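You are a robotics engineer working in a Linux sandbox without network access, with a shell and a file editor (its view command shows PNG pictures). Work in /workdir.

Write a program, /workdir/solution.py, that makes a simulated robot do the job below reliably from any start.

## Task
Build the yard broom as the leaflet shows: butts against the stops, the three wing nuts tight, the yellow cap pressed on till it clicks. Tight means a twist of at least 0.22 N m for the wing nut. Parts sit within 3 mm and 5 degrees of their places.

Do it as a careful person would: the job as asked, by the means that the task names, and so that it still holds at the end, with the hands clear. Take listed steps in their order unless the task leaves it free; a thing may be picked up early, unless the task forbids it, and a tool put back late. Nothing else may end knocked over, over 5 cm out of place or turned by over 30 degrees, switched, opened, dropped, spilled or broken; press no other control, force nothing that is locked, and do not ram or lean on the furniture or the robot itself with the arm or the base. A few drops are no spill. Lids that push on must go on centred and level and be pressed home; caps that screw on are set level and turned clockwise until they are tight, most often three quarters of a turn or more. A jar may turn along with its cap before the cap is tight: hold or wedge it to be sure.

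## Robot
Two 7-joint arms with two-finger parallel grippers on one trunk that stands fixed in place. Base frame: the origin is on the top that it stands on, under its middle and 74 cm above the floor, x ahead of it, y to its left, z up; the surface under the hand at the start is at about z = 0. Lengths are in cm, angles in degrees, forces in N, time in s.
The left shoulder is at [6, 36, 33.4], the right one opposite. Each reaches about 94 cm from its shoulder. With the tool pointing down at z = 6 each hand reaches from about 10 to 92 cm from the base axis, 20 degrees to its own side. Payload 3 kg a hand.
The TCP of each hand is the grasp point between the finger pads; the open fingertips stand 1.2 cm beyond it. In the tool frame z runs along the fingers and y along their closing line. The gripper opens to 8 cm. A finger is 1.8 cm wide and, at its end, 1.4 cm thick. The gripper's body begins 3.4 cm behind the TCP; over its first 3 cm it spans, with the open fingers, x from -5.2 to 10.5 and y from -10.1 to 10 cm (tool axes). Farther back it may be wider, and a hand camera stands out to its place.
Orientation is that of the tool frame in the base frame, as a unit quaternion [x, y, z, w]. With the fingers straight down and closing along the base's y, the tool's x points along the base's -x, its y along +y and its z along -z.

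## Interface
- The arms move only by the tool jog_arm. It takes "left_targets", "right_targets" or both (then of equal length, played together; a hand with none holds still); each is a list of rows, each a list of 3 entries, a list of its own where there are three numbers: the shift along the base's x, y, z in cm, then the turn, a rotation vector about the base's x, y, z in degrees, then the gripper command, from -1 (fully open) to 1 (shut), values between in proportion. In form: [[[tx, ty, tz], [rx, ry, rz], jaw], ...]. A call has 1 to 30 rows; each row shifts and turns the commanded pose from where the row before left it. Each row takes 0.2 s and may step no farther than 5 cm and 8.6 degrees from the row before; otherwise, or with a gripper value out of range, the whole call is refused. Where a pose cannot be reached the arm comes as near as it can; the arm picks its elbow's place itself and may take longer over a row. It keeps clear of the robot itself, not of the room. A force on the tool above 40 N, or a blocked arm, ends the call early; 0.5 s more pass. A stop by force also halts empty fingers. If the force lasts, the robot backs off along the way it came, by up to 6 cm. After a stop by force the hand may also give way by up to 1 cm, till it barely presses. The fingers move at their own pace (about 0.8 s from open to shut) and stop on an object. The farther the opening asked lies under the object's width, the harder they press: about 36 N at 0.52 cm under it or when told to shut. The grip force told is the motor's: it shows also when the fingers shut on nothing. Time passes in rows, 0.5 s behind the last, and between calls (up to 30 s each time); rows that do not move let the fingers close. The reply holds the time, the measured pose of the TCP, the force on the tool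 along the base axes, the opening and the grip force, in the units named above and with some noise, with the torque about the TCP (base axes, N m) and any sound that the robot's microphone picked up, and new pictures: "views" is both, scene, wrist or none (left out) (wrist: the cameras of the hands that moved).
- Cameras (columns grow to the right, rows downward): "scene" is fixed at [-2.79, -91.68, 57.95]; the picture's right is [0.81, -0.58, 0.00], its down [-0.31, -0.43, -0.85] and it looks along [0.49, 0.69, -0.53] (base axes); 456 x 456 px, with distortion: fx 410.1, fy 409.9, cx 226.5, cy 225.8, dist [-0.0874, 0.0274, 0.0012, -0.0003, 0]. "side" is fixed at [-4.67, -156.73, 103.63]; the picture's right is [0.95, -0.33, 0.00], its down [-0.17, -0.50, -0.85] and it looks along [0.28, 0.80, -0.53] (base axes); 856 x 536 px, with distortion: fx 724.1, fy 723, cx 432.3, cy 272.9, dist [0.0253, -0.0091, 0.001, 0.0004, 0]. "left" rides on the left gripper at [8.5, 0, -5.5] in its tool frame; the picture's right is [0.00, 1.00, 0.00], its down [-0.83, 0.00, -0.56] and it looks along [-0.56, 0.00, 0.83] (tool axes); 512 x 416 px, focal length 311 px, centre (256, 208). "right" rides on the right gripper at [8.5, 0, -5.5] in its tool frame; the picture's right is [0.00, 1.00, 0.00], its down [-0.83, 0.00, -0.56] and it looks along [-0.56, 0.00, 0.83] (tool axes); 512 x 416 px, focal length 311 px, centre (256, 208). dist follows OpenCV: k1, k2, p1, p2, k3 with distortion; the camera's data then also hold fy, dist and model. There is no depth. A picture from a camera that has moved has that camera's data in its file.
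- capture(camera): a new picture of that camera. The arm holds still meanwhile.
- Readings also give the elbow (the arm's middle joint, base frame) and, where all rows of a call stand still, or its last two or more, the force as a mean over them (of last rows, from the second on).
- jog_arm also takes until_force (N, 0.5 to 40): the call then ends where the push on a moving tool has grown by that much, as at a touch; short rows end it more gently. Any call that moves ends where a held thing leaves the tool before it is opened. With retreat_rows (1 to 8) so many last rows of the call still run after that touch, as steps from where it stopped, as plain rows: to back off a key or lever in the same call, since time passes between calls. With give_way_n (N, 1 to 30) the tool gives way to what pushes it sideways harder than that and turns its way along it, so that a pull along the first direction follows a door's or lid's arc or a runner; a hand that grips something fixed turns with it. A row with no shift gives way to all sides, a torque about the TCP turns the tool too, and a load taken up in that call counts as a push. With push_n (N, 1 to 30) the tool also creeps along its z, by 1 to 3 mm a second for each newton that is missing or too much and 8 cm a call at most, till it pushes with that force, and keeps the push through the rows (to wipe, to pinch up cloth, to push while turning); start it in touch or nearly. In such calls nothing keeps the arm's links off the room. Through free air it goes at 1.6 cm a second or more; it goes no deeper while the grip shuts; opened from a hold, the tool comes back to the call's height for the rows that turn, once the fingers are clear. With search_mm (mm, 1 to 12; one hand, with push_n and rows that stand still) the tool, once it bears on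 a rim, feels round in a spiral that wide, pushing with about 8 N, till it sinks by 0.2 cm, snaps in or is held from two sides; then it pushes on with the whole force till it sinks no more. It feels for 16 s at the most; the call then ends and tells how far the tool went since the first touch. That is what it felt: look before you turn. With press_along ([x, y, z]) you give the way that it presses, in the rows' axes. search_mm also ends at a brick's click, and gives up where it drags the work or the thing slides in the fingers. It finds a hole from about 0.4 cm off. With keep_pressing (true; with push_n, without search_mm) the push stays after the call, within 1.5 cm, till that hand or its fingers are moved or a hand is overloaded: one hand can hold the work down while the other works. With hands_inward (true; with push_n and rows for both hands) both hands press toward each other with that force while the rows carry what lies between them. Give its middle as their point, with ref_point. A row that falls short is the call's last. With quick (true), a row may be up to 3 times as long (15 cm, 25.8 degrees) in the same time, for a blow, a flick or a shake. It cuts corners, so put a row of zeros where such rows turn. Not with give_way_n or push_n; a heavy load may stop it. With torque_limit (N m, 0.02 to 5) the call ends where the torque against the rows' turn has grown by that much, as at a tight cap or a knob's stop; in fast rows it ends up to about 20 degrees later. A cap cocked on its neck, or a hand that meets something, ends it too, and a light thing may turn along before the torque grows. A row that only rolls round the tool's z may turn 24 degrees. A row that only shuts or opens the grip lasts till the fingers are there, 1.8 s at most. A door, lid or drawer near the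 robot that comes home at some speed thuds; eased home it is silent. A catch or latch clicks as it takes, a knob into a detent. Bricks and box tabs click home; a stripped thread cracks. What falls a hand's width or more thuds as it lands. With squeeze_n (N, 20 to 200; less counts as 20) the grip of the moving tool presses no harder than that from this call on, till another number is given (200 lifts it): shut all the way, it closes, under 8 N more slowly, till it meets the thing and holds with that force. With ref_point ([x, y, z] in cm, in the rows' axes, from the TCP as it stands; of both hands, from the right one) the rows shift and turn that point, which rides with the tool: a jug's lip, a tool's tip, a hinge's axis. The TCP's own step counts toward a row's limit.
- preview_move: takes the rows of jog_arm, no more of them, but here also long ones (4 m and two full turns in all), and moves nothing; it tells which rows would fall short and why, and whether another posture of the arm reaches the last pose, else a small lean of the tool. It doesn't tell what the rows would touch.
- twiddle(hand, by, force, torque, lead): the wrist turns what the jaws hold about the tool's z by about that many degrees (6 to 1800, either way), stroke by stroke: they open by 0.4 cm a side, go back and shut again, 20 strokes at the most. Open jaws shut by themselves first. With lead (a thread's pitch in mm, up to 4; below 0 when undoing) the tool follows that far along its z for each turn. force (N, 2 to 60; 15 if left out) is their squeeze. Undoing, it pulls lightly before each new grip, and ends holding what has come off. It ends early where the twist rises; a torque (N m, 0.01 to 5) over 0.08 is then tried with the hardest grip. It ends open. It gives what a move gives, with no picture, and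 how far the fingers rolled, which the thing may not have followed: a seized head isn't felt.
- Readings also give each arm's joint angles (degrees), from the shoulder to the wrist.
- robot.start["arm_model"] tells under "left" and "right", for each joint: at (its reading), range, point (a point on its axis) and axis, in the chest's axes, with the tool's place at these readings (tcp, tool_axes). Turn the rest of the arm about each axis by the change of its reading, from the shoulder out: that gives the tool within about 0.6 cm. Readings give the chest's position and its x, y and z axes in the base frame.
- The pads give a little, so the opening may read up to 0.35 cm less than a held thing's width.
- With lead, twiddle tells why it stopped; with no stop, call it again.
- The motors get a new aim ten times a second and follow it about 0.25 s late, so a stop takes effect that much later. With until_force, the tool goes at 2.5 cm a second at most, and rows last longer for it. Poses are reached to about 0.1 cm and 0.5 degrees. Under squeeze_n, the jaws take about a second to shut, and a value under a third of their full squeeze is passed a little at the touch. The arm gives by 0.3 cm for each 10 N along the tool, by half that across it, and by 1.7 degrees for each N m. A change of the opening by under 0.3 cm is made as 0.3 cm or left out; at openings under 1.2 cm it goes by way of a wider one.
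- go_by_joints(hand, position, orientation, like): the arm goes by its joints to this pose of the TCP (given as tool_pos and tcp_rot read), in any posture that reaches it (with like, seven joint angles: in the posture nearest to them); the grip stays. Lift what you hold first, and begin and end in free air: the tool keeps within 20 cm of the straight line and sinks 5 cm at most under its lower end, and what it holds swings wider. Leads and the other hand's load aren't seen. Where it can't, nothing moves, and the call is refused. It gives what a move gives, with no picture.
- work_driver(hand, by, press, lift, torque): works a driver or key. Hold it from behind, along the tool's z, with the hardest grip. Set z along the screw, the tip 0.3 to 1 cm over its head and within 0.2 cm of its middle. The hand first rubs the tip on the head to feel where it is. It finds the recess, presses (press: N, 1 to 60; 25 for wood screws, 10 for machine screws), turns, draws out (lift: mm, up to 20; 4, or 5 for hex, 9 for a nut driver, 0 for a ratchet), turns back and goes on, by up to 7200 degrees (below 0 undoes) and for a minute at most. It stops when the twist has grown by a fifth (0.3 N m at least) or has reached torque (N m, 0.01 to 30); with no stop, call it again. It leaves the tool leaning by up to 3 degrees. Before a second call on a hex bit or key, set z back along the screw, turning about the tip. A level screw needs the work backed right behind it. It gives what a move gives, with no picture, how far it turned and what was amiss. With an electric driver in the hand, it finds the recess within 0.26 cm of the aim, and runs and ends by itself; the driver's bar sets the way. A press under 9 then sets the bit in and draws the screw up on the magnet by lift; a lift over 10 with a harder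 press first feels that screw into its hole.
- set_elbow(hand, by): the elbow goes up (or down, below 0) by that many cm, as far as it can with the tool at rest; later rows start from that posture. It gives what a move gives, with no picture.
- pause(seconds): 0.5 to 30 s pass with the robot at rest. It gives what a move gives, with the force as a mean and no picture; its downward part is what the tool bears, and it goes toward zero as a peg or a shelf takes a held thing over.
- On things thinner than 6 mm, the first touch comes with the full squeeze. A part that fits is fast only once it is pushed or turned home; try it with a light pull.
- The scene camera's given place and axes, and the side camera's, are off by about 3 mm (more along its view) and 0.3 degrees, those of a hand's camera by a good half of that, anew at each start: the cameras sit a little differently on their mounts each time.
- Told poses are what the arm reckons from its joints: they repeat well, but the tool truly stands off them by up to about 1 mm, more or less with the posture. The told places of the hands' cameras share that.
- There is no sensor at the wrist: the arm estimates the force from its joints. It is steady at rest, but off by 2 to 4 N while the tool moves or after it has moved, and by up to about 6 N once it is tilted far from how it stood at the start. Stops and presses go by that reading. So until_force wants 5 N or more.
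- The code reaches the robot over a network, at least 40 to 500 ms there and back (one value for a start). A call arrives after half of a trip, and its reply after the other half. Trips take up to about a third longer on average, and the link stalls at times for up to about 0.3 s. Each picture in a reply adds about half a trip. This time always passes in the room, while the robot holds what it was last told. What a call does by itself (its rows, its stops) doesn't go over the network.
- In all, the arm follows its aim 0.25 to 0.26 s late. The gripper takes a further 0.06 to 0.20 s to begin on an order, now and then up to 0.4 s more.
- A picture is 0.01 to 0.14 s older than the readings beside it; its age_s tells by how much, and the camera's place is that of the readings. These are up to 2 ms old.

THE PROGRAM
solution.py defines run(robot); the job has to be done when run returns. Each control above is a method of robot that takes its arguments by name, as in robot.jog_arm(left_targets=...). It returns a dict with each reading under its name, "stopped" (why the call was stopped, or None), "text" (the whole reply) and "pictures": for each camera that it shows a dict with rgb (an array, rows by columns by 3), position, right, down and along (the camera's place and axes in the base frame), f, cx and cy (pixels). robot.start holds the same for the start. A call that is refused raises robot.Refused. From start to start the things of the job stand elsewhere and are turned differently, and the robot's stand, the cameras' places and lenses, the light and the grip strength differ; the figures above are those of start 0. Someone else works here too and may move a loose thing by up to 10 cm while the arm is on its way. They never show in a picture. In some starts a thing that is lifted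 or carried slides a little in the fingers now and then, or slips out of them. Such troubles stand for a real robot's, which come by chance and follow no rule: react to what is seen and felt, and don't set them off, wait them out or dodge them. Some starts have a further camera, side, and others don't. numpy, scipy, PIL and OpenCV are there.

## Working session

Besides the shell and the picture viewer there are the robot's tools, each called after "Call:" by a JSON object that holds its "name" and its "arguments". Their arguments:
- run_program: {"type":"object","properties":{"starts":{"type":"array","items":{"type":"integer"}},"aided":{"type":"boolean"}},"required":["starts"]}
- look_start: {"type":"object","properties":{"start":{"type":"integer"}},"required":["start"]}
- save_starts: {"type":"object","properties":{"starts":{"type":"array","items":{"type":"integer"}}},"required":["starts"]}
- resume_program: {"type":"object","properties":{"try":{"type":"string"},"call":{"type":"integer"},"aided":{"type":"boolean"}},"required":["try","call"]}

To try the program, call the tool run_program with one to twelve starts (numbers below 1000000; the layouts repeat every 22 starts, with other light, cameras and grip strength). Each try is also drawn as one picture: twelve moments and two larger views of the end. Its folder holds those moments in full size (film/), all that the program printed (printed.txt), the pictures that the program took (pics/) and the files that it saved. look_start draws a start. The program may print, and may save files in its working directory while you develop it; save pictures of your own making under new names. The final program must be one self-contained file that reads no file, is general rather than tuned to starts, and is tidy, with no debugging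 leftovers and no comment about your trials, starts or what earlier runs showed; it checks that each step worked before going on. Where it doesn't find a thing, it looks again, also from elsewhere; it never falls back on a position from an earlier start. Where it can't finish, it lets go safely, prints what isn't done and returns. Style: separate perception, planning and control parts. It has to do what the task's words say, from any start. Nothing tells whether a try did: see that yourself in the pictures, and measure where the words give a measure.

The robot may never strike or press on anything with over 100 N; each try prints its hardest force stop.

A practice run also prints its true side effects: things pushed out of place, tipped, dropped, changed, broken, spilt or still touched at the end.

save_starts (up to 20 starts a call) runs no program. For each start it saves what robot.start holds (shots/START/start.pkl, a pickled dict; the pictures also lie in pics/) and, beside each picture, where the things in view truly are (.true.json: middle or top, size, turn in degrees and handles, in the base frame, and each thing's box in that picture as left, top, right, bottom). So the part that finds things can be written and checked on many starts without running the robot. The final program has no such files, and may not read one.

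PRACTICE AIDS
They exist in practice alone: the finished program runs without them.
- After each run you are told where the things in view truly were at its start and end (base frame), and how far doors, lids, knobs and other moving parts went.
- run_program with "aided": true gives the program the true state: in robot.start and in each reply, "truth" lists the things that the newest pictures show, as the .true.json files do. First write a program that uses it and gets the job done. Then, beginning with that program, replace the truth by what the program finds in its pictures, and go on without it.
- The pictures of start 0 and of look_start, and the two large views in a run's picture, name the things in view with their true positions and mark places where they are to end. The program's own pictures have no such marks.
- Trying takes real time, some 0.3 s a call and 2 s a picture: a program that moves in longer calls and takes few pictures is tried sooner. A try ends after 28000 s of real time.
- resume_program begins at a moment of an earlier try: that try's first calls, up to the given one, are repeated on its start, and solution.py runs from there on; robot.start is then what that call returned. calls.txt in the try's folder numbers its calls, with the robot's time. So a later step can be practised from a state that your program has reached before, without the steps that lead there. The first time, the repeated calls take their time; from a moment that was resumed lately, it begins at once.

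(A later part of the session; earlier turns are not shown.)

```bash
cd /workdir && wc -l src/*.py dev/*.py && cat build.py && cat src/p00_head.py src/p10_shapes.py
```

```text
    83 src/p00_head.py
   195 src/p10_shapes.py
   237 src/p20_view.py
   243 src/p30_find.py
   530 src/p40_plan.py
   100 src/p50_control.py
   162 src/p60_handle.py
    75 dev/ba.py
    38 dev/ba2.py
    23 dev/ba3.py
    38 dev/ba4.py
    35 dev/ba5.py
    27 dev/ba_shell.py
    23 dev/e1.py
    28 dev/e2.py
    28 dev/e3.py
    25 dev/e4.py
    25 dev/e5.py
    35 dev/e6.py
    42 dev/explib.py
    64 dev/hooks.py
    21 dev/mosaic.py
  1550 dev/prog.py
     6 dev/show.py
    10 dev/t.py
    36 dev/tl.py
    37 dev/vis.py
  3716 total
import glob,sys
parts=sorted(glob.glob('/workdir/src/p*.py'))
code=''.join(open(p).read() for p in parts)
open('/workdir/dev/prog.py','w').write(code)
if len(sys.argv)>1:
    extra='' if sys.argv[1]=='final' else open('/workdir/dev/hooks.py').read()+''.join(open(f'/workdir/dev/{a}').read() for a in sys.argv[1:] if a!='dbg')
    open('/workdir/solution.py','w').write(code+extra)
"""Build the yard broom of the leaflet with two arms and their hand cameras.

Lengths are in cm, angles in degrees, forces in N. The file has five parts: the
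shapes of the things, perception, planning, control, and the steps of the job.
"""
import functools
import itertools
from collections import namedtuple

import cv2
import numpy as np
from scipy import ndimage
from scipy.spatial.transform import Rotation

EX, EY, EZ = np.eye(3)


class Trouble(Exception):
    """A step did not work out; the message tells what was seen or felt."""


def unit(v):
    v = np.asarray(v, float)
    return v / np.maximum(np.linalg.norm(v, axis=-1, keepdims=True), 1e-12)


def wrap(angle, period=360.0):
    return (angle + period / 2) % period - period / 2


def heading(v):
    return float(np.degrees(np.arctan2(v[1], v[0])))


def level(yaw):
    """The level unit vector with this heading."""
    return np.array([np.cos(np.radians(yaw)), np.sin(np.radians(yaw)), 0.0])


def turn(vector):
    """Rotation matrix of a rotation vector in degrees."""
    return cv2.Rodrigues(np.radians(np.asarray(vector, float)))[0]


def turn_vector(matrix):
    return np.degrees(Rotation.from_matrix(matrix).as_rotvec())


class Pose:
    """A rigid motion: rotation matrix R, then shift p."""

    def __init__(self, p=(0, 0, 0), R=None):
        self.p = np.array(p, float)
        self.R = np.eye(3) if R is None else np.array(R, float)

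    @staticmethod
    def flat(x, y, z, yaw):
        return Pose((x, y, z), turn(yaw * EZ))

    @property
    def yaw(self):
        return heading(self.R[:, 0])

    def __call__(self, points):
        return np.asarray(points, float) @ self.R.T + self.p

    def __matmul__(self, other):
        return Pose(self(other.p), self.R @ other.R)

    def inv(self):
        return Pose(-self.R.T @ self.p, self.R.T)

    def shifted(self, shift):
        return Pose(self.p + shift, self.R)

    def varied(self, change):
        """The pose after a shift change[:3] and a turn change[3:], both in its own axes."""
        return self @ Pose(change[:3], turn(change[3:6]))


def tool_pose(p, yaw=0.0, pitch=0.0, roll=0.0):
    """Fingers down, the camera looking along yaw; pitch > 0 points the fingers that way too."""
    return Pose(p, turn(yaw * EZ) @ turn(-pitch * EY) @ turn(roll * EX) @ np.diag([-1.0, 1.0, -1.0]))


# ======================================================================================
# Shapes of the things. Each is a function of the eye's place, in the thing's own axes,
# and lists the edges that show from there. The named cue is stronger on an edge's left.
# ======================================================================================

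Edge = namedtuple("Edge", "points tangents cue")

# Shell and cover: origin on the underside, x toward the handle.
OUTLINE = np.array([(-7.4, -12), (0.95, -12), (7.4, -2.33), (7.4, 2.33), (0.95, 12), (-7.4, 12)])
STUDS = np.array([(-3.915, 10.61, 0), (-3.915, -10.61, 0), (4.195, 0, 0)])
SHELL_FLOOR, STUD_TOP, STUD_RADIUS, HOLE_RADIUS = 0.6, 4.8, 0.3, 0.35
FAN_CENTRE, FAN_STEP, STOP_RADIUS, STOP_THICK, STOP_TOP = 52.9, 2.37, 53.28, 0.53, 2.19
COVER_THICK, KNOB_X, KNOB_WIDTH, KNOB_TOP = 0.6, -3.915, 2.0, 2.2
# Clamp bar: origin on its top face, y along it. The tray's origin is its middle, x toward the bar.
BAR_HALF, BAR_THICK, BAR_ON_TRAY = (1.3, 11.8), 0.3, (2.94, 0.0, 2.3)
TRAY_HALF, TRAY_TOP = (4.8, 13.5), 0.8
WASHERS_ON_TRAY = [(-2.7, y, 1.9) for y in (1.5, 6.5, 11.5)]
WASHER_RADIUS, WASHER_THICK = 1.08, 0.2
# Bundle, handle, grip and cap: x along the axis, from the butt, the thick end or the mouth.
BUNDLE_LENGTH, BUTT_RADIUS, TIP_RADIUS, TIE, TIE_RADIUS = 35.0, 0.9, 1.5, (9.5, 11.3), 1.1
HANDLE_LENGTH, HANDLE_STEP, HANDLE_RADIUS, SPIGOT_RADIUS, HANDLE_HOLE = 33.0, 20.0, 1.2, 1.0, 3.1
GRIP_LENGTH, GRIP_RADIUS = 11.0, 1.47
CAP_BODY, CAP_LENGTH, CAP_RADIUS, CAP_DEPTH = 2.3, 4.3, 1.4, 2.0
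# Wing nut: origin on its underside, z along the thread, the wings along x.
BOSS_RADIUS, BOSS_HEIGHT, WING_HALF = 0.7, 0.9, 0.13
WING = np.array([(0.7, 0.3), (1.12, 0.5), (1.7, 1.3), (1.65, 1.7), (1.45, 1.9), (1.2, 1.88), (0.87, 1.74),
                 (0.56, 0.9)])
# The leaflet's board: origin at the middle of its foot, x away from the reader.
LEAFLET_HALF, LEAFLET_LEAN = 21.0, 58.0


def line(a, b, count, cue, margin=0.07):
    a, b = np.array(a, float), np.array(b, float)
    share = np.linspace(margin, 1 - margin, count)[:, None]
    return Edge(a + share * (b - a), np.tile(unit(b - a), (count, 1)), cue)


def arc(centre, radius, count, cue, start=0.0, end=360.0, e1=EX, e2=EY):
    angle = np.radians(start + (np.arange(count) + 0.5) / count * (end - start))[:, None]
    spoke = np.cos(angle) * e1 + np.sin(angle) * e2
    tangent = np.sign(end - start) * (np.cos(angle) * e2 - np.sin(angle) * e1)
    return Edge(np.asarray(centre) + radius * spoke, tangent, cue)


def polygon(corners, z, spacing, cue):
    """The sides of a level polygon whose corners run anticlockwise."""
    return [line((*a, z), (*b, z), max(3, int(np.linalg.norm(b - a) / spacing)), cue)
            for a, b in zip(corners, np.roll(corners, -1, axis=0))]


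def rectangle(half_x, half_y, centre=(0, 0)):
    return np.array([(-1, -1), (1, -1), (1, 1), (-1, 1)]) * (half_x, half_y) + centre


def eye_axes(a, axis, eye):
    """Across the axis: the direction to the eye, the one at right angles, and the distance."""
    toward = eye - a - axis * ((eye - a) @ axis)
    return unit(toward), np.cross(axis, unit(toward)), np.linalg.norm(toward)


def flanks(a, b, radius_a, radius_b, eye, count, cue):
    """The two outlines of a round rod from a to b."""
    a, b = np.array(a, float), np.array(b, float)
    near, side, distance = eye_axes(a, unit(b - a), eye)
    lean = min(radius_a / max(distance, 1e-6), 0.95)
    right, left = (lean * near + sign * np.sqrt(1 - lean ** 2) * side for sign in (1, -1))
    return [line(a + radius_a * right, b + radius_b * right, count, cue),
            line(b + radius_b * left, a + radius_a * left, count, cue)]


def rod_end(centre, outward, radius, eye, count, cue, spread=60.0):
    """The part of a rod's end that stands against the background."""
    centre = np.array(centre, float)
    near, side, _ = eye_axes(centre, outward, eye)
    if (eye - centre) @ outward > 0:
        return arc(centre, radius, count, cue, -spread, spread, -near, -side)
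    return arc(centre, radius, count, cue, spread, -spread, near, side)


def stud_edges(eye, foot):
    edges = []
    for stud in STUDS:
        edges += flanks(stud + foot * EZ, stud + (STUD_TOP - 0.1) * EZ, STUD_RADIUS, STUD_RADIUS,
                        eye, 5, "any")
        edges.append(arc(stud + STUD_TOP * EZ, 0.2, 8, "any"))
    return edges


def stud_shape(eye):
    """The end of one stud, from its top, against the blue cover."""
    return (flanks(-1.1 * EZ, -0.1 * EZ, STUD_RADIUS, STUD_RADIUS, eye, 5, "grey")
            + [rod_end(-0.1 * EZ, EZ, STUD_RADIUS, eye, 12, "grey", 85)])


def shell_shape(eye):
    edges = polygon(OUTLINE, SHELL_FLOOR, 0.6, "blue")
    for radius in (STOP_RADIUS, STOP_RADIUS - STOP_THICK):
        edges.append(arc((FAN_CENTRE, 0, STOP_TOP), radius, 24, "any", 171, 189))
    for y in (-1.67, -1.29, 1.29, 1.67):
        edges.append(line((1.25, y, 1.88), (7.17, y, 1.88), 8, "any"))
    return edges + stud_edges(eye, 3.0)


def cover_shape(eye):
    holes = [arc(stud + COVER_THICK * EZ, HOLE_RADIUS, 12, "dark") for stud in STUDS]
    return polygon(OUTLINE, COVER_THICK, 0.6, "blue") + holes


def bar_shape(eye):
    holes = [arc((0, stud[1], 0), HOLE_RADIUS, 16, "any") for stud in STUDS[:2]]
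    return polygon(rectangle(*BAR_HALF), 0.0, 0.35, "any") + holes


def tray_shape(eye):
    """The three sides that the bar does not hide, and the bar."""
    sides = polygon(rectangle(*TRAY_HALF), TRAY_TOP, 0.4, "warm")
    return sides[:1] + sides[2:] + polygon(rectangle(*BAR_HALF, BAR_ON_TRAY[:2]), BAR_ON_TRAY[2], 0.8, "any")


def washer_shape(eye):
    return [arc(-0.05 * EZ, WASHER_RADIUS, 36, "any"), arc((0, 0, 0), 0.33, 16, "any")]


def bundle_shape(eye):
    """From close by, the stripes of the sticks drown all but the tie. Its ends are less exact than the butt."""
    start, end = TIE[0] * EX, TIE[1] * EX
    close = np.hypot(eye[1], eye[2]) < 8.0
    tie = (flanks(start, end, TIE_RADIUS, TIE_RADIUS, eye, 12 if close else 4, "green")
           + [rod_end(centre, outward, 1.0, eye, 12 if close else 3, "green", 45)
              for centre, outward in ((start, -EX), (end, EX))])
    if close:
        return tie
    return (tie + flanks((0, 0, 0), start, BUTT_RADIUS, BUTT_RADIUS, eye, 16, "warm")
            + flanks(end, BUNDLE_LENGTH * EX, BUTT_RADIUS, TIP_RADIUS - 0.05, eye, 30, "warm")
            + [rod_end((0, 0, 0), -EX, BUTT_RADIUS, eye, 20, "warm")])


def handle_shape(eye):
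    step, end = HANDLE_STEP * EX, HANDLE_LENGTH * EX
    return (flanks((0, 0, 0), step, HANDLE_RADIUS, HANDLE_RADIUS, eye, 36, "warm")
            + flanks(step, end, SPIGOT_RADIUS, SPIGOT_RADIUS, eye, 24, "warm")
            + [rod_end((0, 0, 0), -EX, HANDLE_RADIUS, eye, 8, "warm"),
               rod_end(end, EX, SPIGOT_RADIUS, eye, 8, "warm"),
               arc((HANDLE_HOLE, 0, HANDLE_RADIUS - 0.02), HOLE_RADIUS, 20, "dark")])


def grip_shape(eye):
    end = GRIP_LENGTH * EX
    return (flanks((0, 0, 0), end, GRIP_RADIUS, GRIP_RADIUS, eye, 24, "dark")
            + [rod_end((0, 0, 0), -EX, GRIP_RADIUS, eye, 12, "dark", 70),
               rod_end(end, EX, GRIP_RADIUS, eye, 12, "dark", 70)])


def cap_shape(eye):
    end = CAP_BODY * EX
    shoulder = rod_end(end, EX, CAP_RADIUS, eye, 12, "yellow", 85)
    beside_loop = np.r_[0:4, 8:12]
    return (flanks((0, 0, 0), end, CAP_RADIUS, CAP_RADIUS, eye, 10, "yellow")
            + [rod_end((0, 0, 0), -EX, CAP_RADIUS, eye, 16, "yellow", 75),
               Edge(shoulder.points[beside_loop], shoulder.tangents[beside_loop], "yellow")])


def nut_shape(eye):
    top = BOSS_HEIGHT * EZ
    edges = flanks((0, 0, 0), top, BOSS_RADIUS, BOSS_RADIUS, eye, 4, "any")
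    edges.append(rod_end((0, 0, 0), -EZ, BOSS_RADIUS, eye, 8, "any"))
    if unit(eye)[2] > 0.4:
        edges += [arc(top, BOSS_RADIUS, 20, "any"), arc(top, 0.36, 12, "any")]
    else:
        edges.append(rod_end(top, EZ, BOSS_RADIUS, eye, 6, "any", 45))
    for side in (1, -1):
        for (xa, za), (xb, zb) in zip(WING, WING[1:]):
            count = max(1, int(np.hypot(xb - xa, zb - za) / 0.16))
            rim_shows = unit(eye) @ unit((side * (zb - za), 0, xa - xb)) > 0.45
            for y in (WING_HALF, -WING_HALF) if rim_shows else (np.copysign(WING_HALF, eye[1]),):
                edges.append(line((side * xa, y, za), (side * xb, y, zb), count, "any", 0.5 / count))
    return edges


def leaflet_shape(eye):
    foot, up = LEAFLET_HALF * EY, 12.0 * (turn(-LEAFLET_LEAN * EY) @ EX)
    return [line(foot, -foot, 40, "light"), line(-foot, up - foot, 14, "light"),
            line(up + foot, foot, 14, "light")]


def pads_shape(opening):
    """The black finger pads as the hand's own camera sees them, in the tool's axes."""
    sides = [((0.85, 0.1, 0.942), (0.85, 0.8, 0.942), 8), ((0.896, 0.94, 0.8), (0.896, 0.94, -0.45), 14),
             ((0.55, 0.842, -0.56), (-0.65, 0.842, -0.56), 10),
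             ((-0.85, 0.75, -0.592), (-0.85, 0.15, -0.592), 8), ((-0.85, 0.006, -0.5), (-0.85, 0.006, -0.05), 6)]
    out, mirror = opening / 2 * EY, np.array([1, -1, 1])
    return ([line(b + out, a + out, count, "dark") for a, b, count in sides]
            + [line((a + out) * mirror, (b + out) * mirror, count, "dark") for a, b, count in sides])
```

```bash
cd /workdir && cat src/p20_view.py src/p30_find.py
```

```text
# ======================================================================================
# Perception
# ======================================================================================

CAMERA_MOUNT = Pose((8.5, 0, -5.5), turn(-34.2 * EY) @ turn(90 * EZ))

Fit = namedtuple("Fit", "pose share seen")


class Camera:
    """What is known of one hand camera: how it sits off its told place, and its colour cast."""

    def __init__(self):
        self.offset = Pose()
        self.gains = np.ones(3, np.float32)


class View:
    """One picture of a hand camera, with the poses of the camera and of its tool."""

    def __init__(self, picture, camera, opening):
        u, _, vt = np.linalg.svd(np.column_stack([picture[k] for k in ("right", "down", "along")]))
        told = Pose(picture["position"], u @ vt)
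        self.tool = told @ CAMERA_MOUNT.inv()
        self.eye = told @ camera.offset
        self.rgb = np.asarray(picture["rgb"], np.float32) * camera.gains
        self.focal = picture["f"]
        self.centre = np.array([picture["cx"], picture["cy"]]) - 0.5
        self.opening = opening
        self.clear = np.ones(self.rgb.shape[:2], np.uint8)
        self._cues = {}
        self._hide_fingers()

    def _hide_fingers(self):
        rings = [(1.0, 0.95, -0.06, 1.5), (-0.65, 1.0, -0.06, 1.6), (-0.65, 1.0, 0.7, 1.6), (-4.0, 1.3, 0.2, 3.0)]
        for side in (1, -1):
            for pair in (rings[:2], rings[2:]):
                self.hide(self.tool([(sx * half, side * (self.opening / 2 + y), z)
                                     for z, half, *ys in pair for y in ys for sx in (1, -1)]))

    def outline(self, corners):
        """The pixels that the convex body with these corners covers."""
        hull = cv2.convexHull(np.clip(self.project(corners) * 8, -30000, 30000).astype(np.int32))
        return cv2.fillConvexPoly(np.zeros_like(self.clear), hull, 1, shift=3)

    def hide(self, corners):
        """Leave out of account whatever lies behind the body with these corners."""
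        self.clear &= 1 - cv2.dilate(self.outline(corners), np.ones((5, 5)))

    def project(self, points):
        local = (np.asarray(points, float) - self.eye.p) @ self.eye.R
        return local[..., :2] / np.maximum(local[..., 2:], 0.05) * self.focal + self.centre

    def on_level(self, pixels, z):
        """Where the rays of these pixels meet the height z."""
        flat = (np.asarray(pixels, float) - self.centre) / self.focal
        rays = np.concatenate([flat, np.ones_like(flat[..., :1])], -1) @ self.eye.R.T
        return self.eye.p + rays * (z - self.eye.p[2]) / np.minimum(rays[..., 2:], -1e-3)

    def sample(self, image, pixels, mode=cv2.INTER_LINEAR):
        shape = pixels.shape[:-1]
        flat = np.clip(pixels, -1e4, 1e4).astype(np.float32).reshape(-1, 2)
        grid = np.concatenate([flat, np.zeros((-len(flat) % 1024, 2), np.float32)]).reshape(-1, 1024, 2)
        values = cv2.remap(image, grid, None, mode, borderMode=cv2.BORDER_REPLICATE)
        return values.reshape(-1, *image.shape[2:])[:len(flat)].reshape(*shape, *image.shape[2:])

    def shows(self, pixels, border=3):
        far = np.array(self.clear.shape[::-1]) - 1 - border
        inside = np.all((pixels >= border) & (pixels <= far), axis=-1)
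        return inside & (self.sample(self.clear, pixels, cv2.INTER_NEAREST) > 0)

    def cue(self, name):
        """The picture as one number a pixel (three for "any") that marks a kind of surface."""
        if name not in self._cues:
            red, green, blue = np.moveaxis(self.rgb, -1, 0)
            self._cues[name] = np.ascontiguousarray({
                "any": lambda: self.rgb * 0.58,
                "light": lambda: self.rgb.mean(-1),
                "dark": lambda: -self.rgb.mean(-1),
                "blue": lambda: blue - red,
                "grey": lambda: 90 * np.log((red + 20) / (blue + 20)),
                "warm": lambda: 90 * np.log((red + 20) / (blue + 20)),
                "green": lambda: 1.5 * green - red - 0.5 * blue,
                "yellow": lambda: (red + green) / 2 - blue,
            }[name](), np.float32)
        return self._cues[name]

    def mask(self, colour):
        """The pixels that have the colour of a kind of thing."""
        if "mask " + colour not in self._cues:
            red, green, blue = np.moveaxis(np.log(cv2.GaussianBlur(self.rgb, (0, 0), 0.8) + 6), -1, 0)
            self._cues["mask " + colour] = (self.clear & {
                "blue": lambda: blue - red > 0.5,
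                "green": lambda: (green - red > 0.15) & (green - blue > 0.3),
                "yellow": lambda: (green - blue > 0.72) & (red - green < 0.33) & (red - green > -0.1),
                "warm": lambda: (red - blue > 0.17) & (red - green > 0.02),
                "brown": lambda: (red - blue > 0.42) & (red - green > 0.23),
                "plain": lambda: red - blue < 0.17,
                "pale": lambda: (np.abs(red - blue) < 0.17) & (green > np.median(green) + 0.2),
                "black": lambda: (np.abs(red - blue) < 0.5) & (green < np.percentile(green, 70) - 0.75),
            }[colour]()).astype(np.uint8)
        return self._cues["mask " + colour]


def gather(edges):
    """One array each for the points, the tangents and the cues of a list of edges."""
    return (np.vstack([e.points for e in edges]), np.vstack([e.tangents for e in edges]),
            np.concatenate([[e.cue] * len(e.points) for e in edges]))


def image_normals(view, points, tangents):
    """The pixels of edge points, and the unit normals there that point to the cue's side."""
    pixels = view.project(points)
    along = unit(view.project(points + 0.01 * tangents) - pixels)
    return pixels, along[..., ::-1] * (1, -1)


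def edge_offsets(view, pixels, normals, cue, reach):
    """How far along its normal each point's edge lies in the picture, and how strong it is."""
    steps = np.arange(-reach - 2.0, reach + 2.01, 0.5)
    spots = (pixels[:, None, None] + steps[:, None, None] * normals[:, None, None]
             + np.array([-1.0, 0, 1])[:, None] * (normals[:, ::-1] * (1, -1))[:, None, None])
    profile = view.sample(view.cue(cue), spots, cv2.INTER_CUBIC).mean(2)
    slope = 2 * ndimage.gaussian_filter1d(profile, 1.5, axis=1, order=1)
    if slope.ndim == 3:
        slope = np.linalg.norm(slope, axis=-1)
    before, here, after = slope[:, :-2], slope[:, 1:-1], slope[:, 2:]
    peaks = np.where((here >= before) & (here > after), here, 0) * np.exp(-0.7 * (steps[1:-1] / reach) ** 2)
    row, best = np.arange(len(pixels)), np.argmax(peaks, 1)
    before, here, after = before[row, best], here[row, best], after[row, best]
    fine = 0.25 * (before - after) / np.minimum(before - 2 * here + after, -1e-6)
    return steps[best + 1] + np.clip(fine, -0.5, 0.5), np.where(peaks[row, best] > 0, here, 0)


def match_edges(shape, pose, view, reach):
    """Per edge point that shows: its offset, its strength, and the offset's gain per change of pose."""
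    points, tangents, cues = gather(shape(pose.inv()(view.eye.p)))
    pixels, normals = image_normals(view, pose(points), tangents @ pose.R.T)
    keep = view.shows(pixels)
    points, cues, pixels, normals = points[keep], cues[keep], pixels[keep], normals[keep]
    offsets, strengths = np.zeros((2, len(points)))
    for cue in set(cues):
        mine = cues == cue
        offsets[mine], strengths[mine] = edge_offsets(view, pixels[mine], normals[mine], cue, reach)
    local = (pose(points) - view.eye.p) @ view.eye.R
    slant = -np.sum(normals * local[:, :2], 1) / local[:, 2]
    per_shift = (np.column_stack([normals, slant]) * view.focal / local[:, 2:]) @ view.eye.R.T @ pose.R
    return offsets, strengths, np.hstack([per_shift, np.radians(np.cross(points, per_shift))])


def fit_pose(shape, guess, views, slack, reaches=(8, 5, 3, 2, 1.5), axes=None):
    """Move a shape from a guessed pose till its edges lie on those of the pictures.

    slack tells how far it may stray along and about the x, y and z of axes (its own, if
    none are given). The fit also tells how many edge points show and what share was met.
    """
    axes = guess if axes is None else axes
    held = axes.inv() @ guess
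    lever = np.cross(np.eye(3), held.p).T * np.pi / 180
    basis = np.block([[held.R.T, held.R.T @ lever], [np.zeros((3, 3)), held.R.T]]) * np.asarray(slack, float)
    state, pose = np.zeros(6), guess
    for reach in reaches:
        offsets, strengths, gains = map(np.concatenate, zip(*(match_edges(shape, pose, v, reach) for v in views)))
        if len(offsets) < 8:
            return Fit(pose, 0.0, len(offsets))
        trust, gains, step = np.clip((strengths - 1.5) / 4, 0, 1), gains @ basis, np.zeros(6)
        for scale in reach * np.array([1.0, 0.6, 0.4, 0.3, 0.25, 0.25]):
            weights = trust / (1 + ((offsets - gains @ step) / scale) ** 2) ** 2
            step = np.linalg.solve(gains.T * weights @ gains + np.eye(6), gains.T @ (weights * offsets) - state)
        state += step
        pose = axes.varied(state * slack) @ held
    met = (np.abs(offsets - gains @ step) < 1.0) & (strengths > 2.5)
    return Fit(pose, float(met.mean()), len(offsets))


def edge_scores(shape, pose, view, shifts, blur):
    """How well a shape's edges are met (0 to 1) for each of many small shifts of one pose."""
    points, tangents, cues = gather(shape(pose.inv()(view.eye.p)))
    pixels, normals = image_normals(view, pose(points), tangents @ pose.R.T)
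    pixels = view.project(pose(points) + np.asarray(shifts)[:, None])
    votes = np.zeros(pixels.shape[:2])
    for cue in set(cues):
        mine = cues == cue
        slopes = view.sample(gradient(view, "light" if cue == "any" else cue, blur), pixels[:, mine])
        across = np.sum(slopes * normals[mine], -1) / np.sqrt(np.sum(slopes ** 2, -1) + (5.0 / blur) ** 2)
        votes[:, mine] = 1.5 * across ** 2 - 0.5 if cue == "any" else across * np.abs(across)
    shown = view.shows(pixels)
    return (votes * shown).sum(1) / np.maximum(shown.sum(1), 0.6 * len(points))


def gradient(view, cue, blur):
    key = f"slope {cue} {blur}"
    if key not in view._cues:
        smooth = cv2.GaussianBlur(view.cue(cue), (0, 0), blur)
        view._cues[key] = np.dstack([cv2.Scharr(smooth, -1, 1, 0), cv2.Scharr(smooth, -1, 0, 1)]) / 32
    return view._cues[key]


def level_shifts(span, step):
    ticks = np.arange(-int(span / step), int(span / step) + 1) * step
    return np.array([(x, y, 0) for x in ticks for y in ticks])


def search_pose(shape, poses, views, shifts, blur=1.5, keep=1):
    """The best few of all these poses under all these shifts."""
    found = []
    for pose in poses:
        scores = sum(edge_scores(shape, pose, view, shifts, blur) for view in views)
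        found.append((scores.max(), pose.shifted(shifts[np.argmax(scores)])))
    return [pose for _, pose in sorted(found, key=lambda item: -item[0])[:keep]]


def best_fit(shape, guesses, views, slack, **options):
    return max((fit_pose(shape, guess, views, slack, **options) for guess in guesses), key=lambda fit: fit.share)


def calibrate(camera, pictures, opening):
    """Take a camera's colour cast from the grey table, and its place from the finger pads."""
    camera.offset, camera.gains = Pose(), np.ones(3, np.float32)
    views = [View(picture, camera, opening) for picture in pictures]
    pixels = np.vstack([view.rgb[view.clear > 0][::7] for view in views]) + 1
    tint = np.median(pixels / pixels.mean(1, keepdims=True), axis=0)
    camera.gains = (1 / tint).astype(np.float32)
    for view in views:
        view.eye = Pose()
        view.clear[:] = 1
    pads = lambda eye: pads_shape(opening)
    shifts, fits = level_shifts(0.64, 0.04), []
    for depth in (-0.5, -0.25, 0.0, 0.25, 0.5):
        tool, = search_pose(pads, [CAMERA_MOUNT.inv().shifted(depth * EZ)], views, shifts, 2.5)
        fits.append(fit_pose(pads, tool, views, (0.3, 0.3, 0.3, 0, 0, 0.2), (6, 4, 3, 2, 1.5, 1.5), Pose(tool.p)))
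    best = max(fits, key=lambda fit: fit.share)
    if best.share > 0.5:
        camera.offset = CAMERA_MOUNT.inv() @ best.pose.inv()
    return best.share


TABLE = np.array([(-6.0, -85.0), (84.0, 100.0)])
ON_TABLE = (1.0, 1.0, 0.02, 0.0, 0.0, 4.0)
FINE = (4, 3, 2, 1.5)
BUNDLE_REST = Pose(BUTT_RADIUS * EZ, turn(-1.0 * EY))


class TopView:
    """Pictures laid together as if seen from straight above, true at the height z."""

    def __init__(self, views, z, step=0.4):
        corners = np.vstack([view.on_level([(0, 0), (511, 0), (0, 415), (511, 415)], 0.0) for view in views])
        low, high = np.clip([corners[:, :2].min(0), corners[:, :2].max(0)], *TABLE)
        xs, ys = (np.arange(a, b + 2 * step, step) for a, b in zip(low, high))
        self.views, self.step = views, step
        self.points = np.stack(np.meshgrid(xs, ys, [z]), -1)[:, :, 0]
        self.pixels = [view.project(self.points) for view in views]
        self.shown = np.array([view.shows(pixels) for view, pixels in zip(views, self.pixels)])

    def mean(self, image_of):
        """Per cell, the mean over the views that show it; zero where none does."""
        values = [view.sample(np.float32(image_of(view)), pixels) for view, pixels in zip(self.views, self.pixels)]
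        return np.float32((values * self.shown).sum(0) / np.maximum(self.shown.sum(0), 1))

    def evidence(self, colour):
        return self.mean(lambda view: 2.0 * view.mask(colour) - 1)

    def peaks(self, scores, least, apart, most=16):
        """The cells with the highest scores, best first, none closer to another than apart."""
        scores, found = scores.copy(), []
        while scores.max() > least and len(found) < most:
            cell = np.unravel_index(np.argmax(scores), scores.shape)
            found.append(cell)
            scores[np.linalg.norm(self.points - self.points[cell], axis=-1) < apart] = -1
        return found

    def matches(self, stencil, yaws, least, apart):
        """Poses where a stencil fits. It lists (colour, polygon of that colour, polygon of its surround)."""
        size = int(max(np.linalg.norm(outer, axis=1).max() for _, _, outer in stencil) / self.step) + 1
        maps = [self.evidence(colour) for colour, _, _ in stencil]
        best, best_yaw = np.full((2, *maps[0].shape), -1.0)
        for yaw in yaws:
            scores, to_cells = 0, turn(yaw * EZ)[:2, :2].T / self.step
            for evidence, (_, *polygons) in zip(maps, stencil):
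                inner, outer = (cv2.fillPoly(np.zeros((2 * size + 1, 2 * size + 1), np.float32),
                                             [np.int32(16 * (corners @ to_cells + size))], 1.0, shift=4)
                                for corners in polygons)
                ring = outer * (1 - inner)
                kernel = (inner / inner.sum() - ring / ring.sum()) / (2 * len(stencil))
                scores = scores + cv2.filter2D(evidence, -1, kernel, borderType=cv2.BORDER_CONSTANT)
            best_yaw[scores > best] = yaw
            best = np.maximum(best, scores)
        return [Pose(self.points[cell], turn(best_yaw[cell] * EZ)) for cell in self.peaks(best, least, apart)]


def good(fits, share):
    """The poses of the fits that meet this share of their edges, best first."""
    return [fit.pose for fit in sorted(fits, key=lambda fit: -fit.share) if fit.share > share]


def half_turned(pose, length=0.0):
    """The pose end for end, of a thing that reaches this far along its x."""
    return pose @ Pose.flat(length, 0, 0, 180)


def standing(point, yaw=0.0):
    """The pose of a grip or cap that stands on its mouth."""
    return Pose(point, turn(yaw * EZ) @ turn(-90 * EY))


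def lying_nut(middle, yaw, roll=0.0):
    """The pose of a nut on its side, with its thread along yaw."""
    return Pose(middle, turn(yaw * EZ) @ turn(90 * EY) @ turn((90 + roll) * EZ)) @ Pose(-0.95 * EZ)


def share_of(colour, points, views):
    """The share of these points that the views show in this colour."""
    votes = np.concatenate([view.sample(view.mask(colour), view.project(points))[view.shows(view.project(points))]
                            for view in views])
    return float(votes.mean()) if len(votes) else 0.0


def has_ribs(pose, views):
    """Tell a shell from a cover by how much the picture varies where the ribs are."""
    spots = pose([(x, side * y, 1.2) for x in np.arange(-6.6, -1, 0.4) for y in np.arange(6.6, 9, 0.1)
                  for side in (1, -1)])
    slopes = [0.0]
    for view in views:
        pixels = view.project(spots)
        slope = np.linalg.norm(view.sample(gradient(view, "light", 1.0), pixels), axis=-1)
        slopes.extend((slope / (view.sample(view.cue("light"), pixels) + 1))[view.shows(pixels)])
    return np.median(slopes) > 0.021


def find_plates(views, ribbed):
    stencil = [("blue", OUTLINE * 0.97, OUTLINE * (1.3, 1.2))]
    fits = [fit_pose(shell_shape if ribbed else cover_shape, guess.shifted(-SHELL_FLOOR * EZ), views, ON_TABLE)
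            for guess in TopView(views, SHELL_FLOOR).matches(stencil, range(0, 360, 6), 0.5, 14)]
    return [pose for pose in good(fits, 0.3) if has_ribs(pose, views) == ribbed]


def find_shells(views):
    return find_plates(views, True)


def find_covers(views):
    return find_plates(views, False)


def find_trays(views):
    """The tray shows as the strip of light wood beside the bar."""
    stencil = [("warm", rectangle(3.0, 13.3), rectangle(4.8, 15.0))]
    fits = [best_fit(tray_shape, [pose @ Pose((1.6, 0, -TRAY_TOP)) for pose in (strip, half_turned(strip))],
                     views, ON_TABLE)
            for strip in TopView(views, TRAY_TOP).matches(stencil, range(0, 180, 4), 0.45, 10)[:5]]
    wood = np.array([(x, y, TRAY_TOP) for x in (-4.3, -0.5, 0.5) for y in range(-12, 13)])
    return [pose for pose in good(fits, 0.4)
            if share_of("warm", pose(wood), views) - share_of("brown", pose(wood), views) > 0.45][:1]


def find_bars(views):
    """The bar shows as a strip that lacks the colour of the tray, or is lighter than the table."""
    fits = []
    for colour, z in (("plain", BAR_ON_TRAY[2]), ("pale", BAR_THICK)):
        stencil = [(colour, rectangle(1.1, 11.6), rectangle(2.6, 13.0))]
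        fits += [fit_pose(bar_shape, guess, views, (1, 1, 0.3, 0, 0, 4))
                 for guess in TopView(views, z).matches(stencil, range(0, 180, 3), 0.35, 8)[:4]]
    return good(fits, 0.65)[:1]


def find_bundles(views):
    tie = np.mean(TIE)
    body = np.array([(0, -0.8), (11, -0.8), (35, -1.3), (35, 1.3), (11, 0.8), (0, 0.8)]) - (tie, 0)
    stencil = [("green", rectangle(0.7, 0.8), rectangle(2.0, 1.0)),
               ("warm", body, rectangle(19.0, 2.0, (BUNDLE_LENGTH / 2 - tie, 0)))]
    rest = Pose((-tie, 0, -1.4)) @ BUNDLE_REST
    return good([fit_pose(bundle_shape, guess @ rest, views, (1.0, 0.5, 0.02, 0, 0, 2.0))
                 for guess in TopView(views, 1.4).matches(stencil, range(0, 360, 3), 0.5, 2.0)], 0.35)


def find_handles(views):
    stencil = [("brown", rectangle(16.3, 0.9), rectangle(18.0, 2.6))]
    guesses = [guess @ Pose(-HANDLE_LENGTH / 2 * EX)
               for guess in TopView(views, HANDLE_RADIUS).matches(stencil, range(0, 180, 3), 0.4, 6)[:4]]
    return good([best_fit(handle_shape, (guess, half_turned(guess, HANDLE_LENGTH)), views, ON_TABLE)
                 for guess in guesses], 0.52)[:1]


def find_grips(views):
    """A standing grip is dark at every height over one spot; a lying one is a dark strip."""
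    layers = [TopView(views, z) for z in (GRIP_RADIUS, 4.0, 6.5, 9.5)]
    top, dark = layers[0], sum(layer.evidence("black") for layer in layers) / len(layers)
    fits = [fit_pose(grip_shape, standing(top.points[cell] * (1, 1, 0)), views, (0.02, 1, 1, 0, 0, 0))
            for cell in top.peaks(cv2.blur(dark, (5, 5)) - cv2.blur(dark, (17, 17)), 0.4, 3.0, 10)]
    stencil = [("black", rectangle(5.3, 1.2), rectangle(7.0, 3.0))]
    fits += [fit_pose(grip_shape, guess @ Pose(-GRIP_LENGTH / 2 * EX), views, ON_TABLE)
             for guess in top.matches(stencil, range(0, 180, 6), 0.5, 6)[:6]]
    core = [(x, y, z) for x in range(1, 11) for y, z in ((0, 0), (0.8, 0), (-0.8, 0), (0, 0.8), (0, -0.8))]
    return [pose for pose in good(fits, 0.55) if share_of("black", pose(core), views) > 0.8][:1]


def cap_overlap(pose, views):
    """How well a cap's body is filled with yellow, less the yellow that even its loop leaves out."""
    body = np.vstack([arc(x * EX, CAP_RADIUS, 16, "", e1=EY, e2=EZ).points for x in (0, CAP_BODY)])
    loop = np.vstack([arc(3.3 * EX, 1.0, 12, "", e2=across).points for across in (EY, EZ)])
    scores = []
    for view in views:
        if view.shows(view.project(pose(body))).all():
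            inside, allowed, near = (view.outline(pose(points)) for points in (body, loop, body * 3 - (2.3, 0, 0)))
            yellow = view.mask("yellow")
            scores.append(((yellow & inside).sum() - (yellow & near & ~(inside | allowed)).sum()) / inside.sum())
    return np.mean(scores) if scores else 0.0


def find_caps(views):
    top, fits = TopView(views, CAP_RADIUS, 0.25), []
    for cell in top.peaks(cv2.blur(top.evidence("yellow"), (9, 9)), 0.3, 5.0, 4):
        middle = top.points[cell]
        tries = [fit_pose(cap_shape, standing(middle * (1, 1, 0)), views, (0.02, 0.5, 0.5, 0, 0, 0))]
        tries += [fit_pose(cap_shape, Pose(middle, turn(yaw * EZ)) @ Pose(-1.4 * EX), views, (0.5, 0.5, 0.02, 0, 0, 15))
                  for yaw in range(0, 360, 30)]
        fits.append(max(tries, key=lambda fit: fit.share + 3 * cap_overlap(fit.pose, views)))
    return good(fits, 0.5)[:1]


def specks(view):
    """How much a picture varies both ways, round each pixel that has no colour."""
    shade = cv2.GaussianBlur(np.log(view.cue("light") + 15), (0, 0), 1.0)
    across, down = cv2.Scharr(shade, -1, 1, 0) / 32, cv2.Scharr(shade, -1, 0, 1) / 32
    coloured = view.mask("blue") | view.mask("green") | view.mask("yellow")
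    grey = cv2.erode(view.clear & ~coloured, np.ones((5, 5))) * cv2.dilate(view.mask("plain"), np.ones((3, 3)))
    spread = 0.8 * view.focal / view.eye.p[2]
    a, b, c = (cv2.GaussianBlur(product * grey, (0, 0), spread) for product in (across ** 2, across * down, down ** 2))
    return np.sqrt(np.maximum((a + c) / 2 - np.hypot((a - c) / 2, b), 0) * spread / 6)


def find_specks(views, vacant):
    """Spots where small metal parts may lie, the likeliest first; vacant tells which points count."""
    top = TopView(views, 1.0, 0.3)
    scores = top.mean(specks)
    likely = scores > 0.012
    scores[likely] *= vacant(top.points[likely])
    scores *= scores >= cv2.dilate(scores, np.ones((7, 7)))
    return [top.points[cell] for cell in top.peaks(scores, 0.012, 2.5, 8)]


def fit_nut(spot, floor, views):
    """The best fit of a nut that stands or lies near this spot, on a floor of this height."""
    upright = [Pose.flat(*spot[:2], floor, yaw) for yaw in range(0, 180, 15)]
    lying = [lying_nut((*spot[:2], floor + BOSS_RADIUS), yaw, roll) for yaw in range(0, 360, 15) for roll in (-16, 0, 16)]
    return max((best_fit(nut_shape, search_pose(nut_shape, poses, views, level_shifts(1.3, 0.1), keep=3), views,
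                         slack, reaches=FINE)
                for poses, slack in ((upright, (0.2, 0.2, 0.02, 0, 0, 6)), (lying, (0.2, 0.05, 0.2, 2, 6, 8)))),
               key=lambda fit: fit.share)


def fit_washer(spot, floor, views):
    """The best fit of a washer near this spot, on a floor of this height or on a rest of the tray."""
    poses = [Pose((*spot[:2], z)) for z in (floor + WASHER_THICK, WASHERS_ON_TRAY[0][2])]
    return best_fit(washer_shape, search_pose(washer_shape, poses, views, level_shifts(1.3, 0.1)), views,
                    (0.3, 0.3, 0.02, 0, 0, 0), reaches=FINE)


def find_leaflets(views):
    """The leaflet stands beyond the parts: first the line of its foot, then its place along that."""
    top = TopView(views, 0.0)
    feet = top.matches([("pale", rectangle(1.0, 15.0, (1.0, 0)), rectangle(2.0, 15.0))], range(-20, 21, 2), 0.25, 12)
    fits = []
    for foot in [foot for foot in feet if foot.p[0] > 45][:3]:
        foot = fit_pose(leaflet_shape, foot, views, (1, 0, 0, 0, 0, 3)).pose
        foot, = search_pose(leaflet_shape, [foot], views, np.outer(np.arange(-25, 25, 0.2), foot.R[:, 1]), 2.0)
        fits.append(fit_pose(leaflet_shape, foot, views, ON_TABLE))
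    return good(fits, 0.35)[:1]


def find_wall(views, beyond):
    """The y at which the table ends on the left: where the pictures grow lighter all along x."""
    top = TopView(views, 0.0)
    rise = top.mean(lambda view: np.roll(view.cue("light"), -4, 1) / (np.roll(view.cue("light"), 4, 1) + 1) - 1)
    xs, ys = top.points[0, :, 0], top.points[:, 0, 1]
    rise = np.abs(np.median(rise[:, (xs > 25) & (xs < 75)], axis=1)) * (ys > beyond)
    return ys[np.argmax(rise)] - 1.5 if rise.max() > 0.08 else beyond + 6.0
```

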